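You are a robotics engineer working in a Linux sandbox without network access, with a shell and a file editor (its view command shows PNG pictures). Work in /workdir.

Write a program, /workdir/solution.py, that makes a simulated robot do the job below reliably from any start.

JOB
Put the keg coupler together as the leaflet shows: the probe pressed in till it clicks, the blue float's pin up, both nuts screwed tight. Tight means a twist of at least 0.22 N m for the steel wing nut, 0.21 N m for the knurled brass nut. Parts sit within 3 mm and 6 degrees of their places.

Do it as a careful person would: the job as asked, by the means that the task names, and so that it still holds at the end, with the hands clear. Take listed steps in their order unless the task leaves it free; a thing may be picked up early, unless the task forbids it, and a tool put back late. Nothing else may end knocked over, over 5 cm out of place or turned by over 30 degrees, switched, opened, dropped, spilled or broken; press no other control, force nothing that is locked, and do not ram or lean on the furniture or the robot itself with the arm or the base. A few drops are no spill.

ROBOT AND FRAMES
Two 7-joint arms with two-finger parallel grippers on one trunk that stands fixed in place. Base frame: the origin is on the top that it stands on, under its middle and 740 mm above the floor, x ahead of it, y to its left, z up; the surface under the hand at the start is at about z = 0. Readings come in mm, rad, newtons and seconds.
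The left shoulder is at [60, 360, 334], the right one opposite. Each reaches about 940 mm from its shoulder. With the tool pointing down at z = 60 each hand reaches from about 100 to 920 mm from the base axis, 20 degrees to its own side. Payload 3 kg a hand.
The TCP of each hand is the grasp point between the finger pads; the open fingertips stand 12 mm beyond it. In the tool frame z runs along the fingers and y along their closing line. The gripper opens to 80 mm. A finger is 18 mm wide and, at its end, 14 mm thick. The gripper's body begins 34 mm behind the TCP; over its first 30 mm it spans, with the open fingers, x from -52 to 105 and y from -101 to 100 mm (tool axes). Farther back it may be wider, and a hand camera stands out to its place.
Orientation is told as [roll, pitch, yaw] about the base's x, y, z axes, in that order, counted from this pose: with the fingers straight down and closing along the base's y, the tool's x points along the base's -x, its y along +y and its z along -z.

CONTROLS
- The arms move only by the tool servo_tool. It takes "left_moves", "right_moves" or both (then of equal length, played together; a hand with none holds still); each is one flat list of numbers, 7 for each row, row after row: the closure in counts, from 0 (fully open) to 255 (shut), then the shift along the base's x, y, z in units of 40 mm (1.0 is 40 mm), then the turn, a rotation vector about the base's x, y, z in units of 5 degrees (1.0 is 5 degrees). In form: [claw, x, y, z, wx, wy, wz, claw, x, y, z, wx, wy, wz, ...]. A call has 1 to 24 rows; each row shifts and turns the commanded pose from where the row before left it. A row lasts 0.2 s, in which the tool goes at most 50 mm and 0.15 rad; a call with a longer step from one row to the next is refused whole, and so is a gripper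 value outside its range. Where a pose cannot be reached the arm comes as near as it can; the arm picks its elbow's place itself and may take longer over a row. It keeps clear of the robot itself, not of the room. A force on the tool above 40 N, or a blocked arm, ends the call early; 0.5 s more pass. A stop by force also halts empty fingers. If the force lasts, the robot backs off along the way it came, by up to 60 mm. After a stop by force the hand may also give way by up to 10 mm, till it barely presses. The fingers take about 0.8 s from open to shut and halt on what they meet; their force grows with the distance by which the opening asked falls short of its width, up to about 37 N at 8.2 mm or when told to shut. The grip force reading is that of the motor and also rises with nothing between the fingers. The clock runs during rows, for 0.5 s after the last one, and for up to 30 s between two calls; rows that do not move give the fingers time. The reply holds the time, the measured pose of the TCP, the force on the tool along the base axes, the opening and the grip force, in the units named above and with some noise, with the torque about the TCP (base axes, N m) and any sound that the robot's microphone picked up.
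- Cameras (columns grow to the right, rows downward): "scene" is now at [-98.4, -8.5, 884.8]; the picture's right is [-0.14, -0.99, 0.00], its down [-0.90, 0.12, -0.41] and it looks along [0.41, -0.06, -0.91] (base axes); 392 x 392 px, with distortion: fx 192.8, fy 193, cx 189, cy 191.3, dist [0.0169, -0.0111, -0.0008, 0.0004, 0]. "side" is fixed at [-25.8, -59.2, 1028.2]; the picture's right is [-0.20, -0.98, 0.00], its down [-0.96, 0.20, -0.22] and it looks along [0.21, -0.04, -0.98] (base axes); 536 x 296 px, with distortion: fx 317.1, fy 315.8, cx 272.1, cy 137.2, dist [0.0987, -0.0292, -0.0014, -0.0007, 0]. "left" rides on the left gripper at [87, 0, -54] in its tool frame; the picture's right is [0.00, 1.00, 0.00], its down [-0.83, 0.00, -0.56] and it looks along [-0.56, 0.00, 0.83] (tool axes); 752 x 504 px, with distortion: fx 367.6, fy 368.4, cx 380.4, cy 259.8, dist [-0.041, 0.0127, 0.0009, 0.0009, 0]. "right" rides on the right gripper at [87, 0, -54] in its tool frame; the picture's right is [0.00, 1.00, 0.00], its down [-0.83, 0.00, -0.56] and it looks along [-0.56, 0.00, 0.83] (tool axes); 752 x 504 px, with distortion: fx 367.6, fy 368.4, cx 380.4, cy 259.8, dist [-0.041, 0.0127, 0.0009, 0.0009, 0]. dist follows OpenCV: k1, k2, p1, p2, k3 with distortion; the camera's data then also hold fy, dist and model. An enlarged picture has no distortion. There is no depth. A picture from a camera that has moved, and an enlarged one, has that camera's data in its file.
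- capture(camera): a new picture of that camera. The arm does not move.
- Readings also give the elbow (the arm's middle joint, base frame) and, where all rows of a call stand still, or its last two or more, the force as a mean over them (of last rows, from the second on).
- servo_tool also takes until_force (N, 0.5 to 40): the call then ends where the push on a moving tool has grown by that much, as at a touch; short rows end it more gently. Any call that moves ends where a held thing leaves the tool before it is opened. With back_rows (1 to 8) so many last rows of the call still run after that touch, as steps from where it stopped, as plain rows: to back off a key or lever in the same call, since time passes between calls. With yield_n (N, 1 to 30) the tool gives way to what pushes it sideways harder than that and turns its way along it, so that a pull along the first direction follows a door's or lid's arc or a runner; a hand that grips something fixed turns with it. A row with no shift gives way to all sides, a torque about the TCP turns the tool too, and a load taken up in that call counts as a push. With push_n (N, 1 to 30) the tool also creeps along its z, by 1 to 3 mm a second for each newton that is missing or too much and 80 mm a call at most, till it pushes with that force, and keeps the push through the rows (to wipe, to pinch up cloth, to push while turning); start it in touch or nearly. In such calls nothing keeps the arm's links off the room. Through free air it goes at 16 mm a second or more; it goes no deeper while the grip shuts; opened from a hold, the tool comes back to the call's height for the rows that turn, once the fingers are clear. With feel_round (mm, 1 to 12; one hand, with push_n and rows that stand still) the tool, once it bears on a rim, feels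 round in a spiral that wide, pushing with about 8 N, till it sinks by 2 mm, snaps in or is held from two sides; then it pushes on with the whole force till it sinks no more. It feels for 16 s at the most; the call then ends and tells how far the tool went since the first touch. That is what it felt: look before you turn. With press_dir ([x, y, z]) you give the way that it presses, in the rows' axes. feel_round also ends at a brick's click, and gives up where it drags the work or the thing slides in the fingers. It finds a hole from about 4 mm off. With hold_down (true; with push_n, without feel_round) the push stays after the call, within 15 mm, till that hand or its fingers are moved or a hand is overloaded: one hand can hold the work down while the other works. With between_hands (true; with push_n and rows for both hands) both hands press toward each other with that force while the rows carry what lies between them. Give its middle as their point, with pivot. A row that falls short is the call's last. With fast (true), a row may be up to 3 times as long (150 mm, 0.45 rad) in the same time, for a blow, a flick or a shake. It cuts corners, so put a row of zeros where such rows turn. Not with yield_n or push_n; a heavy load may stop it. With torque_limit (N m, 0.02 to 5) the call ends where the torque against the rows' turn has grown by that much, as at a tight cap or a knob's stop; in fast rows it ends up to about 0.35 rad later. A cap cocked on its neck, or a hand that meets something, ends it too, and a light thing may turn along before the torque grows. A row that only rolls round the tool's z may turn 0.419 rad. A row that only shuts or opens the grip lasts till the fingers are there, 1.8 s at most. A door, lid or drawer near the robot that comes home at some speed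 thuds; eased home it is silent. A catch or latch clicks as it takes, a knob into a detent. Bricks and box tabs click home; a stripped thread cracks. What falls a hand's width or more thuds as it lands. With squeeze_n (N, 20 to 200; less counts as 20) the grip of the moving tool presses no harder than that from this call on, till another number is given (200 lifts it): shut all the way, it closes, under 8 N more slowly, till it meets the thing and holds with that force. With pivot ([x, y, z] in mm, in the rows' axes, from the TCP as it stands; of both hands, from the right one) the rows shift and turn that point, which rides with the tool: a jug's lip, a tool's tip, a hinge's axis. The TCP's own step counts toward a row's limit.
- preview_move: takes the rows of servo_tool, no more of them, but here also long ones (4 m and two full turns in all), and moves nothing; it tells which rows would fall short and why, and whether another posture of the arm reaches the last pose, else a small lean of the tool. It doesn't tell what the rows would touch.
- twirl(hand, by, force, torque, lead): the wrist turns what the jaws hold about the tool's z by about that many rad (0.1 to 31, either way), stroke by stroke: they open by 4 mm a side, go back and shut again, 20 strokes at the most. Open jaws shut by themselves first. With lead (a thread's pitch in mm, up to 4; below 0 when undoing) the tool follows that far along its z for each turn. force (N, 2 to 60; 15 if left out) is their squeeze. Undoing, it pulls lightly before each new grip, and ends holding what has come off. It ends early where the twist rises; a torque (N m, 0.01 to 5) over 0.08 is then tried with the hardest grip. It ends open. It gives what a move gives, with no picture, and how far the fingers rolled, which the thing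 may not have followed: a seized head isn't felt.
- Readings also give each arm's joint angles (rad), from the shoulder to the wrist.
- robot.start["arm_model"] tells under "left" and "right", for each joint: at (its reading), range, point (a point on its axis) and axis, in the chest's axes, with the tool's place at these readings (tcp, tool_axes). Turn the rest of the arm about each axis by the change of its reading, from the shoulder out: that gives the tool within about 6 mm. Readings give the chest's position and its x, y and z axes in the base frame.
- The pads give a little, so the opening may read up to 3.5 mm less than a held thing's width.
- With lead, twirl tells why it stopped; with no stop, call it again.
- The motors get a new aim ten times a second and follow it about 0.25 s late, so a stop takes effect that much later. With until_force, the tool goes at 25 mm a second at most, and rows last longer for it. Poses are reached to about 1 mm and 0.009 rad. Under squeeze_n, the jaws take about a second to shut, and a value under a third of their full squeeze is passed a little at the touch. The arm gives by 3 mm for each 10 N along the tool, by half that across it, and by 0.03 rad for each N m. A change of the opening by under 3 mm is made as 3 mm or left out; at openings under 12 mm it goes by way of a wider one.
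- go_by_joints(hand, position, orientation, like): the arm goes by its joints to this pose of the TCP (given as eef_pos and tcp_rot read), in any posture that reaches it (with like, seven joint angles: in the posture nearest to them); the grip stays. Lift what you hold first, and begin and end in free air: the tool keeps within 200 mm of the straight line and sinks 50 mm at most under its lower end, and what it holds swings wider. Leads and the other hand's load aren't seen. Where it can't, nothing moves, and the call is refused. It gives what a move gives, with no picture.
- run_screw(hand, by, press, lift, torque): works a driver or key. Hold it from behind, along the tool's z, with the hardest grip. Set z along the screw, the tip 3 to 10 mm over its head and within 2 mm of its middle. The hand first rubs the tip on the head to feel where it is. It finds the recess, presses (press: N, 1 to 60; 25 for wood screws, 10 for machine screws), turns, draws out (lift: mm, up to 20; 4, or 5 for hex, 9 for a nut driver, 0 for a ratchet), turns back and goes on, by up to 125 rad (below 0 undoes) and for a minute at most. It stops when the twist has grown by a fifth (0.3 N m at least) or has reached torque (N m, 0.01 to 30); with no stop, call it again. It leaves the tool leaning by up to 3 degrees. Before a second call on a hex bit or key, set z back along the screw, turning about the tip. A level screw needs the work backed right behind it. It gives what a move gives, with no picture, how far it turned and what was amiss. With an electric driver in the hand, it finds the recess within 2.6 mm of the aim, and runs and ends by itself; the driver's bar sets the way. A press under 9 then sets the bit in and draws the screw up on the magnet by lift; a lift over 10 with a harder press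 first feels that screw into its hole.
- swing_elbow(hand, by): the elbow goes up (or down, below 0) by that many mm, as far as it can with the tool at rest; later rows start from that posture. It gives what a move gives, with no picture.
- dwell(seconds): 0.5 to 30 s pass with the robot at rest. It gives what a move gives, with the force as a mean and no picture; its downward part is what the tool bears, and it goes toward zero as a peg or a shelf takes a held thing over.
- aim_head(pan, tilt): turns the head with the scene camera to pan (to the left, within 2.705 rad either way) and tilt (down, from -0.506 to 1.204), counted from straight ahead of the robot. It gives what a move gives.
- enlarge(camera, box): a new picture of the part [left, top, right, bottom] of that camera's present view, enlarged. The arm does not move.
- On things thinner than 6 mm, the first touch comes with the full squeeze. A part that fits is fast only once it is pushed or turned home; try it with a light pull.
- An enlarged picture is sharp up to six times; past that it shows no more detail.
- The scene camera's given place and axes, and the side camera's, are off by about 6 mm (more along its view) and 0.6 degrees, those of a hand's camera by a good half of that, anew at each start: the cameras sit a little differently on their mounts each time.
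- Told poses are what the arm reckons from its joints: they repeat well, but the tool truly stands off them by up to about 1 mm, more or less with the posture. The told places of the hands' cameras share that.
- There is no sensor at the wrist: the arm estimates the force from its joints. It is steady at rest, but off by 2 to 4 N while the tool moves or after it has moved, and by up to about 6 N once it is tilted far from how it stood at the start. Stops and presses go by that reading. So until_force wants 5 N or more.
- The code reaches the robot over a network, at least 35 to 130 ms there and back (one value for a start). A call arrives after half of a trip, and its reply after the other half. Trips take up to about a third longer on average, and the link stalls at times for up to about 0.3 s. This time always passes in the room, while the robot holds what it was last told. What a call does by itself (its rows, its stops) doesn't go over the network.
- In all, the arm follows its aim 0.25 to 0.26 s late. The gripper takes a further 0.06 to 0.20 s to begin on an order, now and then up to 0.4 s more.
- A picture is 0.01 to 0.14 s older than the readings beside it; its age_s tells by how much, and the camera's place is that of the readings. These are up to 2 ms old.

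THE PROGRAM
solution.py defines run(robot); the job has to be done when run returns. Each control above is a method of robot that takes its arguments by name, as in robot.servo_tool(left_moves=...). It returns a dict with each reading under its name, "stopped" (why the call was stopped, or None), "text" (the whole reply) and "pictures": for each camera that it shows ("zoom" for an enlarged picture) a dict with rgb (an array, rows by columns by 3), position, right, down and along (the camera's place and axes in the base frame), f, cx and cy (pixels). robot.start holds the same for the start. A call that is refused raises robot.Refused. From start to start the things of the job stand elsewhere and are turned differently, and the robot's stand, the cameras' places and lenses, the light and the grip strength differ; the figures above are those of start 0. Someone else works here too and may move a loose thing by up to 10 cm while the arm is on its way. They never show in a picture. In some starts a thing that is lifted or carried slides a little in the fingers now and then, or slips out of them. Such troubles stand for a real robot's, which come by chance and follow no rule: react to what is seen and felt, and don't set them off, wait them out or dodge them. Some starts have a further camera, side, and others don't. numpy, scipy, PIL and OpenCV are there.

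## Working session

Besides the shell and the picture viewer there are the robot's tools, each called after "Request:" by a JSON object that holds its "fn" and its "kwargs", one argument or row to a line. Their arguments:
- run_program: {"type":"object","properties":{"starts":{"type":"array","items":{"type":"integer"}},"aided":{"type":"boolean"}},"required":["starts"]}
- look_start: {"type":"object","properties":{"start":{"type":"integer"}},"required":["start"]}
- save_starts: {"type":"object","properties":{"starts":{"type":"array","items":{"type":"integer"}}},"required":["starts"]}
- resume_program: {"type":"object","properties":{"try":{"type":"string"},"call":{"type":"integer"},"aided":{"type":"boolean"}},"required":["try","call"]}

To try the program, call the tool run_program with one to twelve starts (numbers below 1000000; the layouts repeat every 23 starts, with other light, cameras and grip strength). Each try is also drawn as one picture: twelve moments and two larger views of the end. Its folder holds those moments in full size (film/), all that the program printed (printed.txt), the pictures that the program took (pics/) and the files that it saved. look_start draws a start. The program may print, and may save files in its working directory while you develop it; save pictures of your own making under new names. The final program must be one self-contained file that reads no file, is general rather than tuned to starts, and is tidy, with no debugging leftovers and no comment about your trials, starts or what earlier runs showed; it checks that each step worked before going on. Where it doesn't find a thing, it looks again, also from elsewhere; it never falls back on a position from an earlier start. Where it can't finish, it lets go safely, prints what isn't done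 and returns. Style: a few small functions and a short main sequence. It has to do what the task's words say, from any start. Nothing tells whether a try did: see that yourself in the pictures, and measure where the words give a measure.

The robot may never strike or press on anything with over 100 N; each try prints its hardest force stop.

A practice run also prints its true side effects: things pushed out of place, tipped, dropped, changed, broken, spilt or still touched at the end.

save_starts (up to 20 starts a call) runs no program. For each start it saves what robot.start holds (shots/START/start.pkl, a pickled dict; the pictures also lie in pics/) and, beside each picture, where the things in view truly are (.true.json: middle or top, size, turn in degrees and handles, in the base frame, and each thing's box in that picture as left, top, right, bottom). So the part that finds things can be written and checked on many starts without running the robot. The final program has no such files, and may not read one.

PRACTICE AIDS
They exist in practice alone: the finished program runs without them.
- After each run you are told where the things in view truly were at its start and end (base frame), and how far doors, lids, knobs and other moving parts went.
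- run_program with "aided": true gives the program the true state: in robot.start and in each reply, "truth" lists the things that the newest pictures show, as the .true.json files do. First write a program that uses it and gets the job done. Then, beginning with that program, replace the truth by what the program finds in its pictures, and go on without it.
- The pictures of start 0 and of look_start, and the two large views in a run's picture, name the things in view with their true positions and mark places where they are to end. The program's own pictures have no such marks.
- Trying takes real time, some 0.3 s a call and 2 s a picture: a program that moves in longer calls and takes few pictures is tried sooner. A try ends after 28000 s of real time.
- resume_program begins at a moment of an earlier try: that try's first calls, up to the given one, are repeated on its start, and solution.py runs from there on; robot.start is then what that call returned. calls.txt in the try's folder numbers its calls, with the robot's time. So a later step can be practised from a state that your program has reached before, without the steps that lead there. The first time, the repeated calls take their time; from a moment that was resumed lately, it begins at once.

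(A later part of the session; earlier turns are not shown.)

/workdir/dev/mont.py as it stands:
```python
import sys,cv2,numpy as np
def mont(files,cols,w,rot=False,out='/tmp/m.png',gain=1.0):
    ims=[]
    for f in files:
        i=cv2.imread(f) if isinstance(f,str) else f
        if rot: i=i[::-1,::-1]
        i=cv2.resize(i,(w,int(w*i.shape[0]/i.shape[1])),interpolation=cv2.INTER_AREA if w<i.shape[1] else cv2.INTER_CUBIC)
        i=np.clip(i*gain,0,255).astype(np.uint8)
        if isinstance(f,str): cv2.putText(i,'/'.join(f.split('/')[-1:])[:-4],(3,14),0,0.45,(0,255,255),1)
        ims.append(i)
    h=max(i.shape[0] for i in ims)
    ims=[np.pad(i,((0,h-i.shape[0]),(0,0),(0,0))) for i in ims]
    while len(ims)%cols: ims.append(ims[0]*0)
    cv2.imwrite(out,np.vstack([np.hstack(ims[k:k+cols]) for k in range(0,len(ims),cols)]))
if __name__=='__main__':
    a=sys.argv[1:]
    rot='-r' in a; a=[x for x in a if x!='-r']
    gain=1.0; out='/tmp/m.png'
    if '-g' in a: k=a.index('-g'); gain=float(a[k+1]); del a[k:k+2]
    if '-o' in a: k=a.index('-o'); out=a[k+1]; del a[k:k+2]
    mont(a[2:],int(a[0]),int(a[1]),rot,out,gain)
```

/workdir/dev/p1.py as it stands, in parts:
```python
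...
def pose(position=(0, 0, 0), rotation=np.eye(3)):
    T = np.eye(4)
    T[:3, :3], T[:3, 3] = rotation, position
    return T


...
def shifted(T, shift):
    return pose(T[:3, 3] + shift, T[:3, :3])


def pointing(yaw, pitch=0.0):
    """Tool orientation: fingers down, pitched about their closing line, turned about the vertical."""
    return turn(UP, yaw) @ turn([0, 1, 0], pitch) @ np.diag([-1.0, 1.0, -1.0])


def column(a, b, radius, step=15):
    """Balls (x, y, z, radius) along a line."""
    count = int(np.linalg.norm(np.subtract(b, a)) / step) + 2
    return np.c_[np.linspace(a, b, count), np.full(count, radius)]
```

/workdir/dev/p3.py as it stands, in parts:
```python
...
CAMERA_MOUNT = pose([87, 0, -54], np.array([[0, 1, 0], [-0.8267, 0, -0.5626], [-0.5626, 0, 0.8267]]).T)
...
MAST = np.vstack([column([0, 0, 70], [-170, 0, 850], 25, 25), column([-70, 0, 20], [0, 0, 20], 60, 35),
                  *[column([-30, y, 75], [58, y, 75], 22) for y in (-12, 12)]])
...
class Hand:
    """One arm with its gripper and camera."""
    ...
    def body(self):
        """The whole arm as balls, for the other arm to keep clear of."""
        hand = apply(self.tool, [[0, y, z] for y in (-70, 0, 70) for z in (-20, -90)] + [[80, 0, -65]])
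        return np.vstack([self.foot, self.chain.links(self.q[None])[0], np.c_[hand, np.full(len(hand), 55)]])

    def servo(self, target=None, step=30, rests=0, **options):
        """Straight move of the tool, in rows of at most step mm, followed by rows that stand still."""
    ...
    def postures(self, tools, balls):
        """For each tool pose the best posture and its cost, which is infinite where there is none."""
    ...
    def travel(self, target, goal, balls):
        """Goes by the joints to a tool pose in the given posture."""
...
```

View /tmp/m1.png

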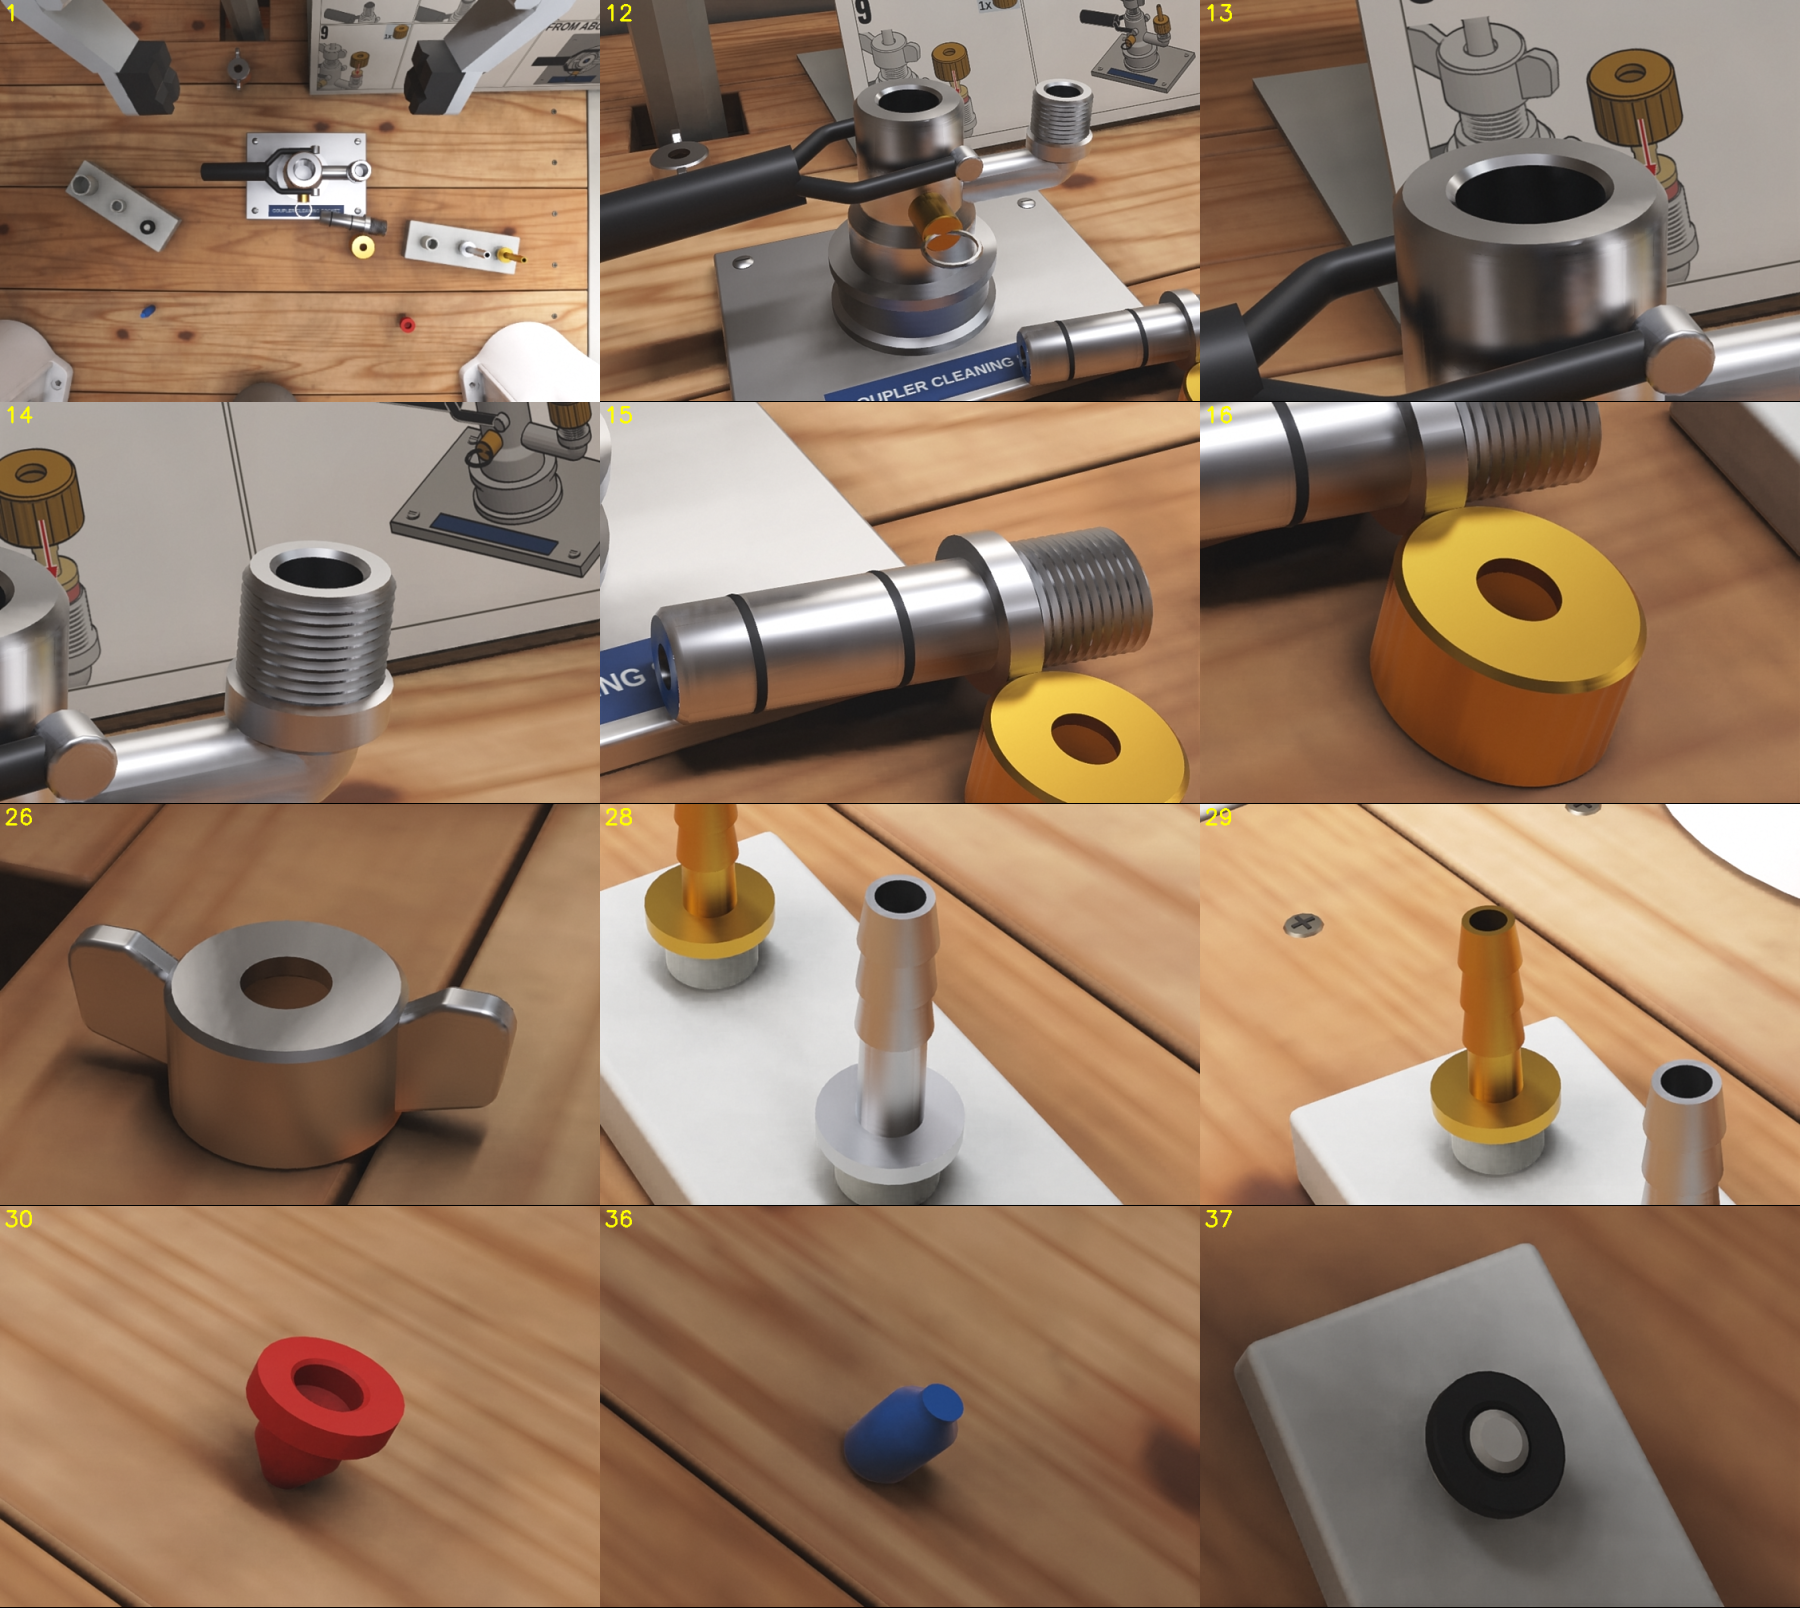

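```bash
cd /workdir; cat > /tmp/a.py <<'E'
import pickle,json,glob,numpy as np
np.set_printoptions(precision=1,suppress=True,linewidth=200)
for s in range(23):
    d=pickle.load(open(f'shots/{s}/start.pkl','rb'))
    th={}
    for f in glob.glob(f'shots/{s}/pics/*.true.json'):
        for t in json.load(open(f))['things']: th[t['name']]=t
    lf=th.get('leaflet')
    print(s,np.array(d['left_eef_pos']),np.array(d['right_eef_pos']),np.array(d['left_elbow']),np.degrees(d['left_tcp_rot']),list(d['pictures']),lf and (lf['centre'][:2],lf['yaw']))
print(d.keys())
E
python3 /tmp/a.py; python3 dev/mont.py 6 300 $(for s in $(seq 0 22); do echo shots/$s/pics/000_left.png; done) -o /tmp/m1.png
```

```text
0 [478.8  77.8 307.4] [ 472.3 -339.9  351. ] [100.9 329.1 656.7] [0. 0. 0.] ['scene', 'right', 'left', 'side'] ([541.0, -266.0], -88.0)
1 [561.3 322.2 329.1] [ 546.7 -130.   369.8] [101.  353.9 658.2] [0. 0. 0.] ['scene', 'right', 'left', 'side'] ([526.0, -237.0], -84.0)
2 [472.3 111.3 387. ] [ 552.1 -394.4  322.3] [ 60.1 348.  660. ] [ 0.  -0.1  0. ] ['scene', 'right', 'left', 'side'] ([550.0, -249.0], -91.0)
3 [482.1 -55.2 387.4] [ 484.4 -466.1  300. ] [142.  281.1 640.1] [0.  0.  0.1] ['scene', 'right', 'left', 'side'] ([564.0, -250.0], -94.0)
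4 [551.9  93.5 287. ] [ 494.4 -338.1  319.5] [154.9 309.8 642.1] [ 0.   0.  -0.1] ['scene', 'right', 'left', 'side'] ([595.0, -263.0], -95.0)
5 [479.   75.9 305.7] [ 540.4 -377.3  334.7] [102.1 328.1 655.9] [0. 0. 0.] ['scene', 'right', 'left', 'side'] ([612.0, -263.0], -92.0)
6 [526.9 290.9 327.4] [ 598.  -283.1  337.5] [ 71.2 353.9 659.9] [0.  0.  0.1] ['scene', 'right', 'left', 'side'] ([566.0, -248.0], -104.0)
7 [410.7   5.6 374.6] [ 370.1 -485.6  364.6] [ 72.1 336.  660. ] [0. 0. 0.] ['scene', 'right', 'left', 'side'] ([602.0, -258.0], -85.0)
8 [483.6 -41.9 344.8] [ 452.2 -496.2  325.6] [142.8 283.9 640. ] [0.  0.  0.1] ['scene', 'right', 'left', 'side'] ([593.0, -257.0], -91.0)
9 [644.5 131.4 341.8] [ 478.3 -309.5  336.6] [206.1 311.3 622. ] [0.  0.  0.1] ['scene', 'right', 'left', 'side'] ([603.0, -251.0], -85.0)
10 [647.2 179.8 278. ] [ 437.1 -310.6  339.2] [212.1 319.  619.9] [0. 0. 0.] ['scene', 'right', 'left', 'side'] ([549.0, -259.0], -93.0)
11 [480.3  68.5 382.1] [ 575.4 -323.4  367.6] [ 88. 335. 658.] [-0.1  0.   0.1] ['scene', 'right', 'left', 'side'] ([528.0, -256.0], -91.0)
12 [479.8  71.6 319.2] [ 464.8 -408.2  329. ] [ 99.9 329.  657. ] [0. 0. 0.] ['scene', 'right', 'left', 'side'] ([594.0, -251.0], -99.0)
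13 [582.4 182.1 364.8] [ 584.5 -353.9  387. ] [134.9 334.  651.1] [0. 0. 0.] ['scene', 'right', 'left', 'side'] ([670.0, -246.0], -92.0)
14 [563.4 222.5 328.3] [ 573.7 -340.8  313.7] [117.2 342.9 655. ] [0. 0. 0.] ['scene', 'right', 'left', 'side'] ([586.0, -259.0], -88.0)
15 [407.7  46.2 310.1] [ 501.  -414.8  301.5] [ 64.2 342.1 660.1] [0. 0. 0.] ['scene', 'right', 'left', 'side'] ([558.0, -243.0], -88.0)
16 [531.5 153.7 292.2] [ 512.8 -273.8  324.3] [119.1 332.  654.2] [0.  0.  0.1] ['scene', 'right', 'left', 'side'] ([596.0, -237.0], -87.0)
17 [407.7  47.7 283.3] [ 393.7 -441.5  387.1] [ 73.1 336.1 660.1] [0. 0. 0.] ['scene', 'right', 'left', 'side'] ([603.0, -253.0], -82.0)
18 [410.4  13.3 357.2] [ 448.  -491.   339.5] [ 74.  340.1 659.9] [0. 0. 0.] ['scene', 'right', 'left', 'side'] ([599.0, -235.0], -87.0)
19 [484.5 -25.7 299.6] [ 393.7 -508.2  378.3] [147.  283.8 639. ] [0. 0. 0.] ['scene', 'right', 'left', 'side'] ([598.0, -240.0], -94.0)
20 [410.3  17.4 299.1] [ 557.5 -381.8  326. ] [ 85.2 328.9 658.3] [0.  0.  0.1] ['scene', 'right', 'left', 'side'] ([609.0, -237.0], -88.0)
21 [408.   44.9 352. ] [ 480.3 -468.7  315.2] [ 53.2 349.9 660.1] [ 0.   0.  -0.1] ['scene', 'right', 'left', 'side'] ([585.0, -264.0], -83.0)
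22 [538.7 215.1 312.7] [ 613.6 -289.8  379.5] [101.9 344.  657.8] [0. 0. 0.] ['scene', 'right', 'left', 'side'] ([643.0, -248.0], -96.0)
dict_keys(['stopped', 'text', 'time_s', 'left_eef_pos', 'left_tcp_rot', 'left_wrist_force', 'left_moment', 'left_width', 'left_grip_force', 'left_joint angles', 'left_elbow', 'right_eef_pos', 'right_tcp_rot', 'right_wrist_force', 'right_moment', 'right_width', 'right_grip_force', 'right_joint angles', 'right_elbow', 'chest position', 'chest axes', 'head pan, tilt', 'pictures', 'arm_model'])
```

View /tmp/m1.png

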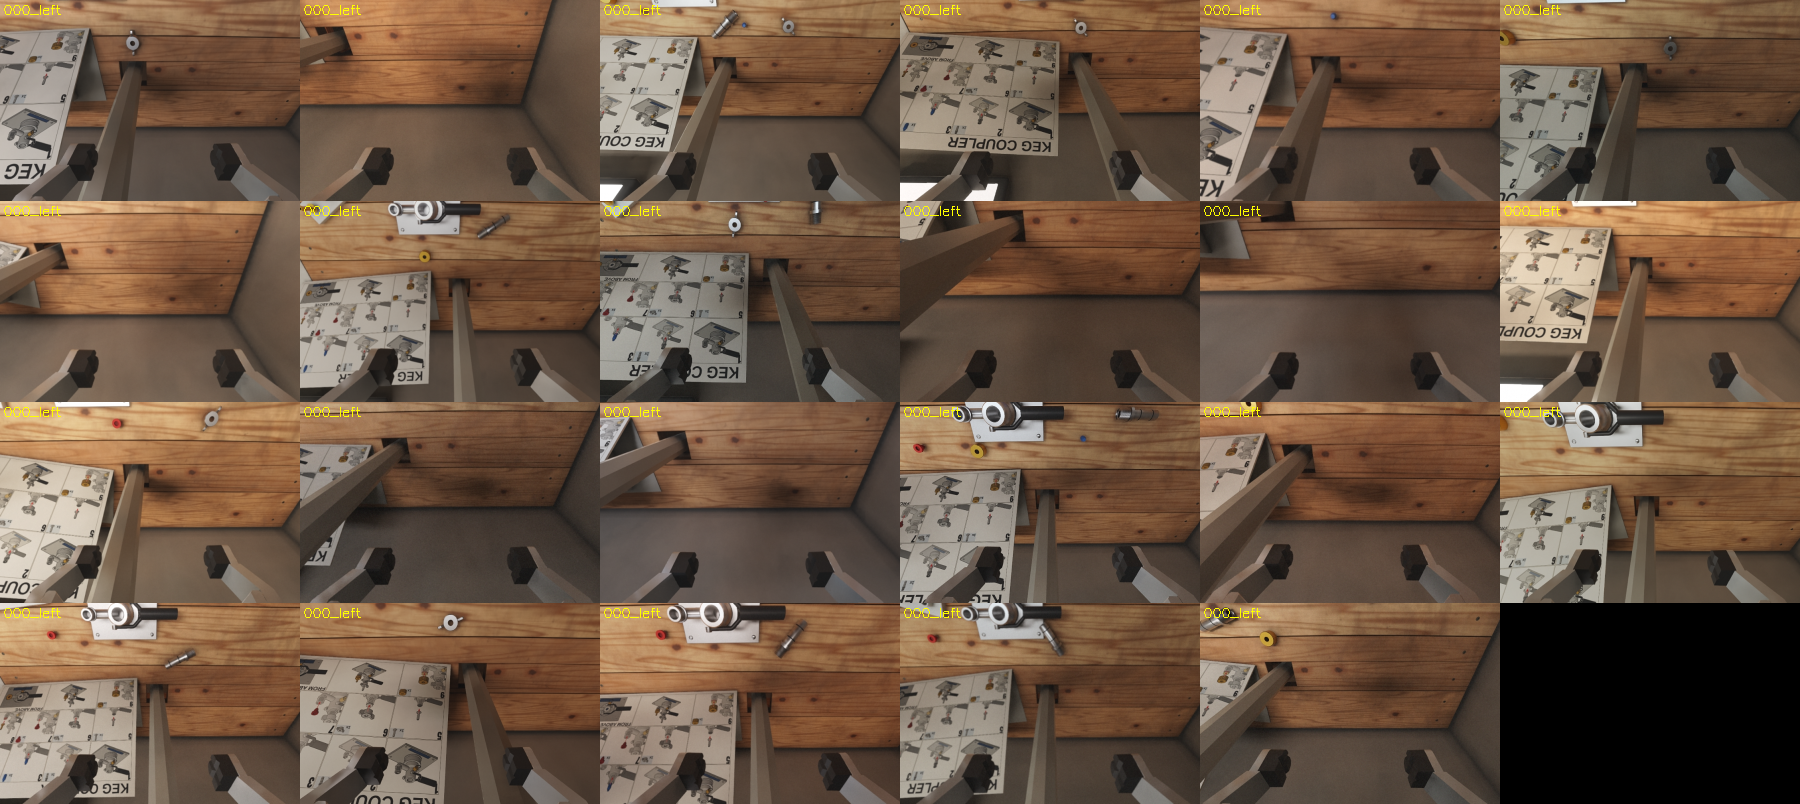

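```bash
cd /workdir; cat > dev/x_survey.py <<'E'

import pickle
LOG=[]
def snap(h,tag,box=None):
    r=h.robot.capture(camera=h.name) if box is None else h.robot.enlarge(camera=h.name,box=box)
    c=list(r['pictures'].values())[0]
    LOG.append(dict(c,cam=h.name,tag=tag,tool=h.tool.copy(),width=h.width,q=h.q.copy(),truth=r.get('truth')))
def looking(P,yaw,pitch,d):
    C=pose(rotation=pointing(yaw,pitch))@CAMERA_MOUNT
    return pose(np.array(P)-C[:3,2]*d-C[:3,3],pointing(yaw,pitch))
FAR=np.vstack([MAST,column([540,30,0],[540,30,900],30,30)]+[column([445,y,0],[541,y,265],20,30) for y in range(-480,-20,30)])
def go(h,o,T):
    balls=np.vstack([FAR,o.body()])
    q,c=h.postures(T[None],balls)
    if not np.isfinite(c[0]): print('no posture',h.name,T[:3,3]); return False
    t=h.reply['time_s']
    try: h.travel(T,q[0],balls)
    except Trouble as e: print('trouble',e); return False
    print(h.name,np.round(h.tool[:3,3]-T[:3,3],1),np.round(h.q-q[0],2),round(h.reply['time_s']-t,1))
    h.servo(rests=1)
    return True
def run(robot):
    L,R=hands=[Hand(robot,n) for n in ('left','right')]
    for h in hands:
        x,y,z=h.tool[:3,3]
        if x>500 and y*h.side>50: h.servo(shifted(h.tool,[0,70*h.side,max(0,340-z)]))
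        h.servo(pose([330,h.tool[1,3],370],pointing(0)),step=45)
    for h,o in ((L,R),(R,L)):
        go(h,o,pose([330,170*h.side,370],pointing(0)))
    for h in hands: snap(h,'ahead')
    for h,o in ((L,R),(R,L)):
        go(h,o,looking([260,150*h.side,0],0,34,420))
    for h in hands:
        snap(h,'down'); snap(h,'fl',[20,336,271,504]); snap(h,'fr',[490,336,741,504])
    go(R,L,pose([300,-360,480],pointing(60)))
    for h,o in ((L,R),(R,L)):
        s=h.side
        for T in (looking([310,-40*s,0],-180*s,34,430),looking([300,-60*s,0],-90*s,0,380),looking([330,100*s,0],20*s,8,350)):
            if go(h,o,T): snap(h,'cal')
        h.opening=24; h.servo(rests=5); snap(h,'fm',[255,336,506,504]); h.opening=80; h.servo(rests=5)
        go(h,o,pose([300,360*s,480],pointing(-60*s)))
    pickle.dump(LOG,open('log.pkl','wb'))
E
cat dev/p1.py dev/p3.py dev/x_survey.py > solution.py
```

```text
(no output)
```

Request:
{"fn": "run_program", "kwargs": {
  "starts": [0,9],
  "aided": true
}}

```text
start 0: the program ran to its end; ended at 61 s after 49 calls; force stops 0; side effects: none; picture: runs/008_start0/film.png
truly, at the start (base frame, mm): steel hose tail middle [236.0, -261.0, 43.0], turned 81.0 degrees; red gas valve middle [136.0, -187.0, 10.0], turned 71.0 degrees; brass hose tail middle [228.0, -310.0, 39.0], turned 81.0 degrees; steel probe middle [269.0, -114.0, 20.0], turned -5.0 degrees; steel wing nut middle [469.0, 35.0, 10.0], turned -178.0 degrees; knurled brass nut middle [238.0, -128.0, 10.0], turned -143.0 degrees; leaflet middle [541.0, -266.0, 133.0], turned -88.0 degrees; beer parts holder middle [290.0, 189.0, 16.0], turned -122.0 degrees; gas parts holder middle [236.0, -261.0, 17.0], turned -99.0 degrees
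truly, at the end (base frame, mm): blue check float middle [150.0, 154.0, 13.0], turned 175.0 degrees; black seal middle [263.0, 147.0, 28.0], turned 58.0 degrees; steel hose tail middle [236.0, -261.0, 43.0], turned 81.0 degrees; red gas valve middle [136.0, -187.0, 10.0], turned 71.0 degrees; brass hose tail middle [228.0, -310.0, 39.0], turned 81.0 degrees; steel probe middle [269.0, -114.0, 20.0], turned -5.0 degrees; steel wing nut middle [469.0, 35.0, 10.0], turned -178.0 degrees; knurled brass nut middle [238.0, -128.0, 10.0], turned -143.0 degrees
left [-0.4  0.1 -0.3] [ 0.01 -0.   -0.01  0.   -0.   -0.    0.  ] 2.9
right [ 0.4  0.7 -0.6] [-0.02  0.    0.02 -0.    0.01  0.   -0.01] 4.1
left [ 0.1 -0.2 -0.3] [-0.01 -0.    0.01  0.    0.   -0.   -0.  ] 4.3
right [-0.1  0.4  0. ] [ 0. -0. -0.  0. -0. -0. -0.] 4.1
right [-0.1 -0.6  0. ] [ 0.01  0.   -0.01  0.   -0.01  0.    0.  ] 3.9
left [ 0.4 -0.5 -0.3] [ 0.02  0.03 -0.02 -0.   -0.05 -0.    0.04] 11.1
left [0.3 0.1 0.1] [ 0.03  0.01 -0.03  0.   -0.02 -0.01  0.01] 2.4
left [ 0.1 -0.1 -0.1] [ 0.02  0.01 -0.01  0.   -0.01 -0.01  0.01] 3.5
left [-0.6  0.2  0.1] [ 0.01 -0.   -0.01 -0.   -0.    0.    0.  ] 3.4
right [0.1 0.4 0. ] [-0.04  0.    0.03  0.    0.01 -0.01 -0.01] 25.5
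right [0.3 0.1 0.1] [-0.   -0.    0.    0.    0.   -0.01  0.  ] 2.1
right [ 0.2  0.3 -0.2] [ 0.  0. -0. -0. -0. -0. -0.] 3.5
right [-0.4 -0.3 -0.3] [ 0.01 -0.   -0.01  0.   -0.01  0.    0.01] 4.0

start 9: the program ran to its end; ended at 60 s after 50 calls; force stops 0; side effects: none; picture: runs/008_start9/film.png
truly, at the start (base frame, mm): black seal middle [233.0, 118.0, 28.0], turned 125.0 degrees; steel hose tail middle [244.0, -240.0, 43.0], turned 57.0 degrees; red gas valve middle [244.0, 27.0, 10.0], turned 73.0 degrees; brass hose tail middle [217.0, -282.0, 39.0], turned 57.0 degrees; steel probe middle [112.0, 186.0, 13.0], turned -139.0 degrees; steel wing nut middle [469.0, 244.0, 10.0], turned 155.0 degrees; knurled brass nut middle [408.0, -190.0, 10.0], turned 70.0 degrees; leaflet middle [603.0, -251.0, 133.0], turned -85.0 degrees; gas parts holder middle [244.0, -240.0, 17.0], turned -123.0 degrees
truly, at the end (base frame, mm): blue check float middle [437.0, 80.0, 13.0], turned 148.0 degrees; black seal middle [233.0, 118.0, 28.0], turned 125.0 degrees; steel hose tail middle [244.0, -240.0, 43.0], turned 57.0 degrees; red gas valve middle [244.0, 27.0, 10.0], turned 73.0 degrees; brass hose tail middle [217.0, -282.0, 39.0], turned 57.0 degrees; steel probe middle [112.0, 186.0, 13.0], turned -139.0 degrees; steel wing nut middle [469.0, 244.0, 10.0], turned 155.0 degrees; knurled brass nut middle [408.0, -190.0, 10.0], turned 70.0 degrees
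left [ 0.1 -0.7 -0.5] [ 0.01  0.   -0.01  0.   -0.01 -0.    0.01] 2.5
right [-0.1 -0.2  0. ] [-0.02  0.    0.02 -0.    0.01  0.   -0.01] 3.4
left [ 0.3  0.1 -0.2] [-0.01 -0.    0.01  0.    0.   -0.   -0.  ] 4.0
right [ 0.5 -0.3  0.2] [ 0.04 -0.   -0.04  0.   -0.01 -0.    0.01] 3.8
right [-0.2  0.1  0. ] [ 0.01 -0.   -0.    0.   -0.   -0.    0.  ] 3.5
left [-0.1  0.3 -0.2] [ 0.03  0.03 -0.03  0.   -0.05 -0.    0.03] 10.5
left [-0.3  0.1  0.2] [ 0.03  0.01 -0.03  0.   -0.02 -0.01  0.02] 2.3
left [-0.2  0.2  0. ] [ 0.01  0.   -0.01  0.   -0.   -0.    0.01] 3.4
left [ 0.   0.1 -0.2] [ 0.01  0.   -0.01 -0.   -0.01 -0.    0.01] 3.4
right [-0.5 -0.1  0.2] [-0.04  0.    0.04  0.    0.01 -0.   -0.01] 24.7
right [ 0.1 -0.2  0.3] [-0.   -0.    0.    0.    0.   -0.01 -0.  ] 2.0
right [0.4 0.3 0.3] [-0.01 -0.    0.01 -0.    0.01  0.   -0.  ] 3.4
right [0.4 0.  0.1] [ 0.01  0.   -0.   -0.   -0.   -0.    0.01] 3.8
```

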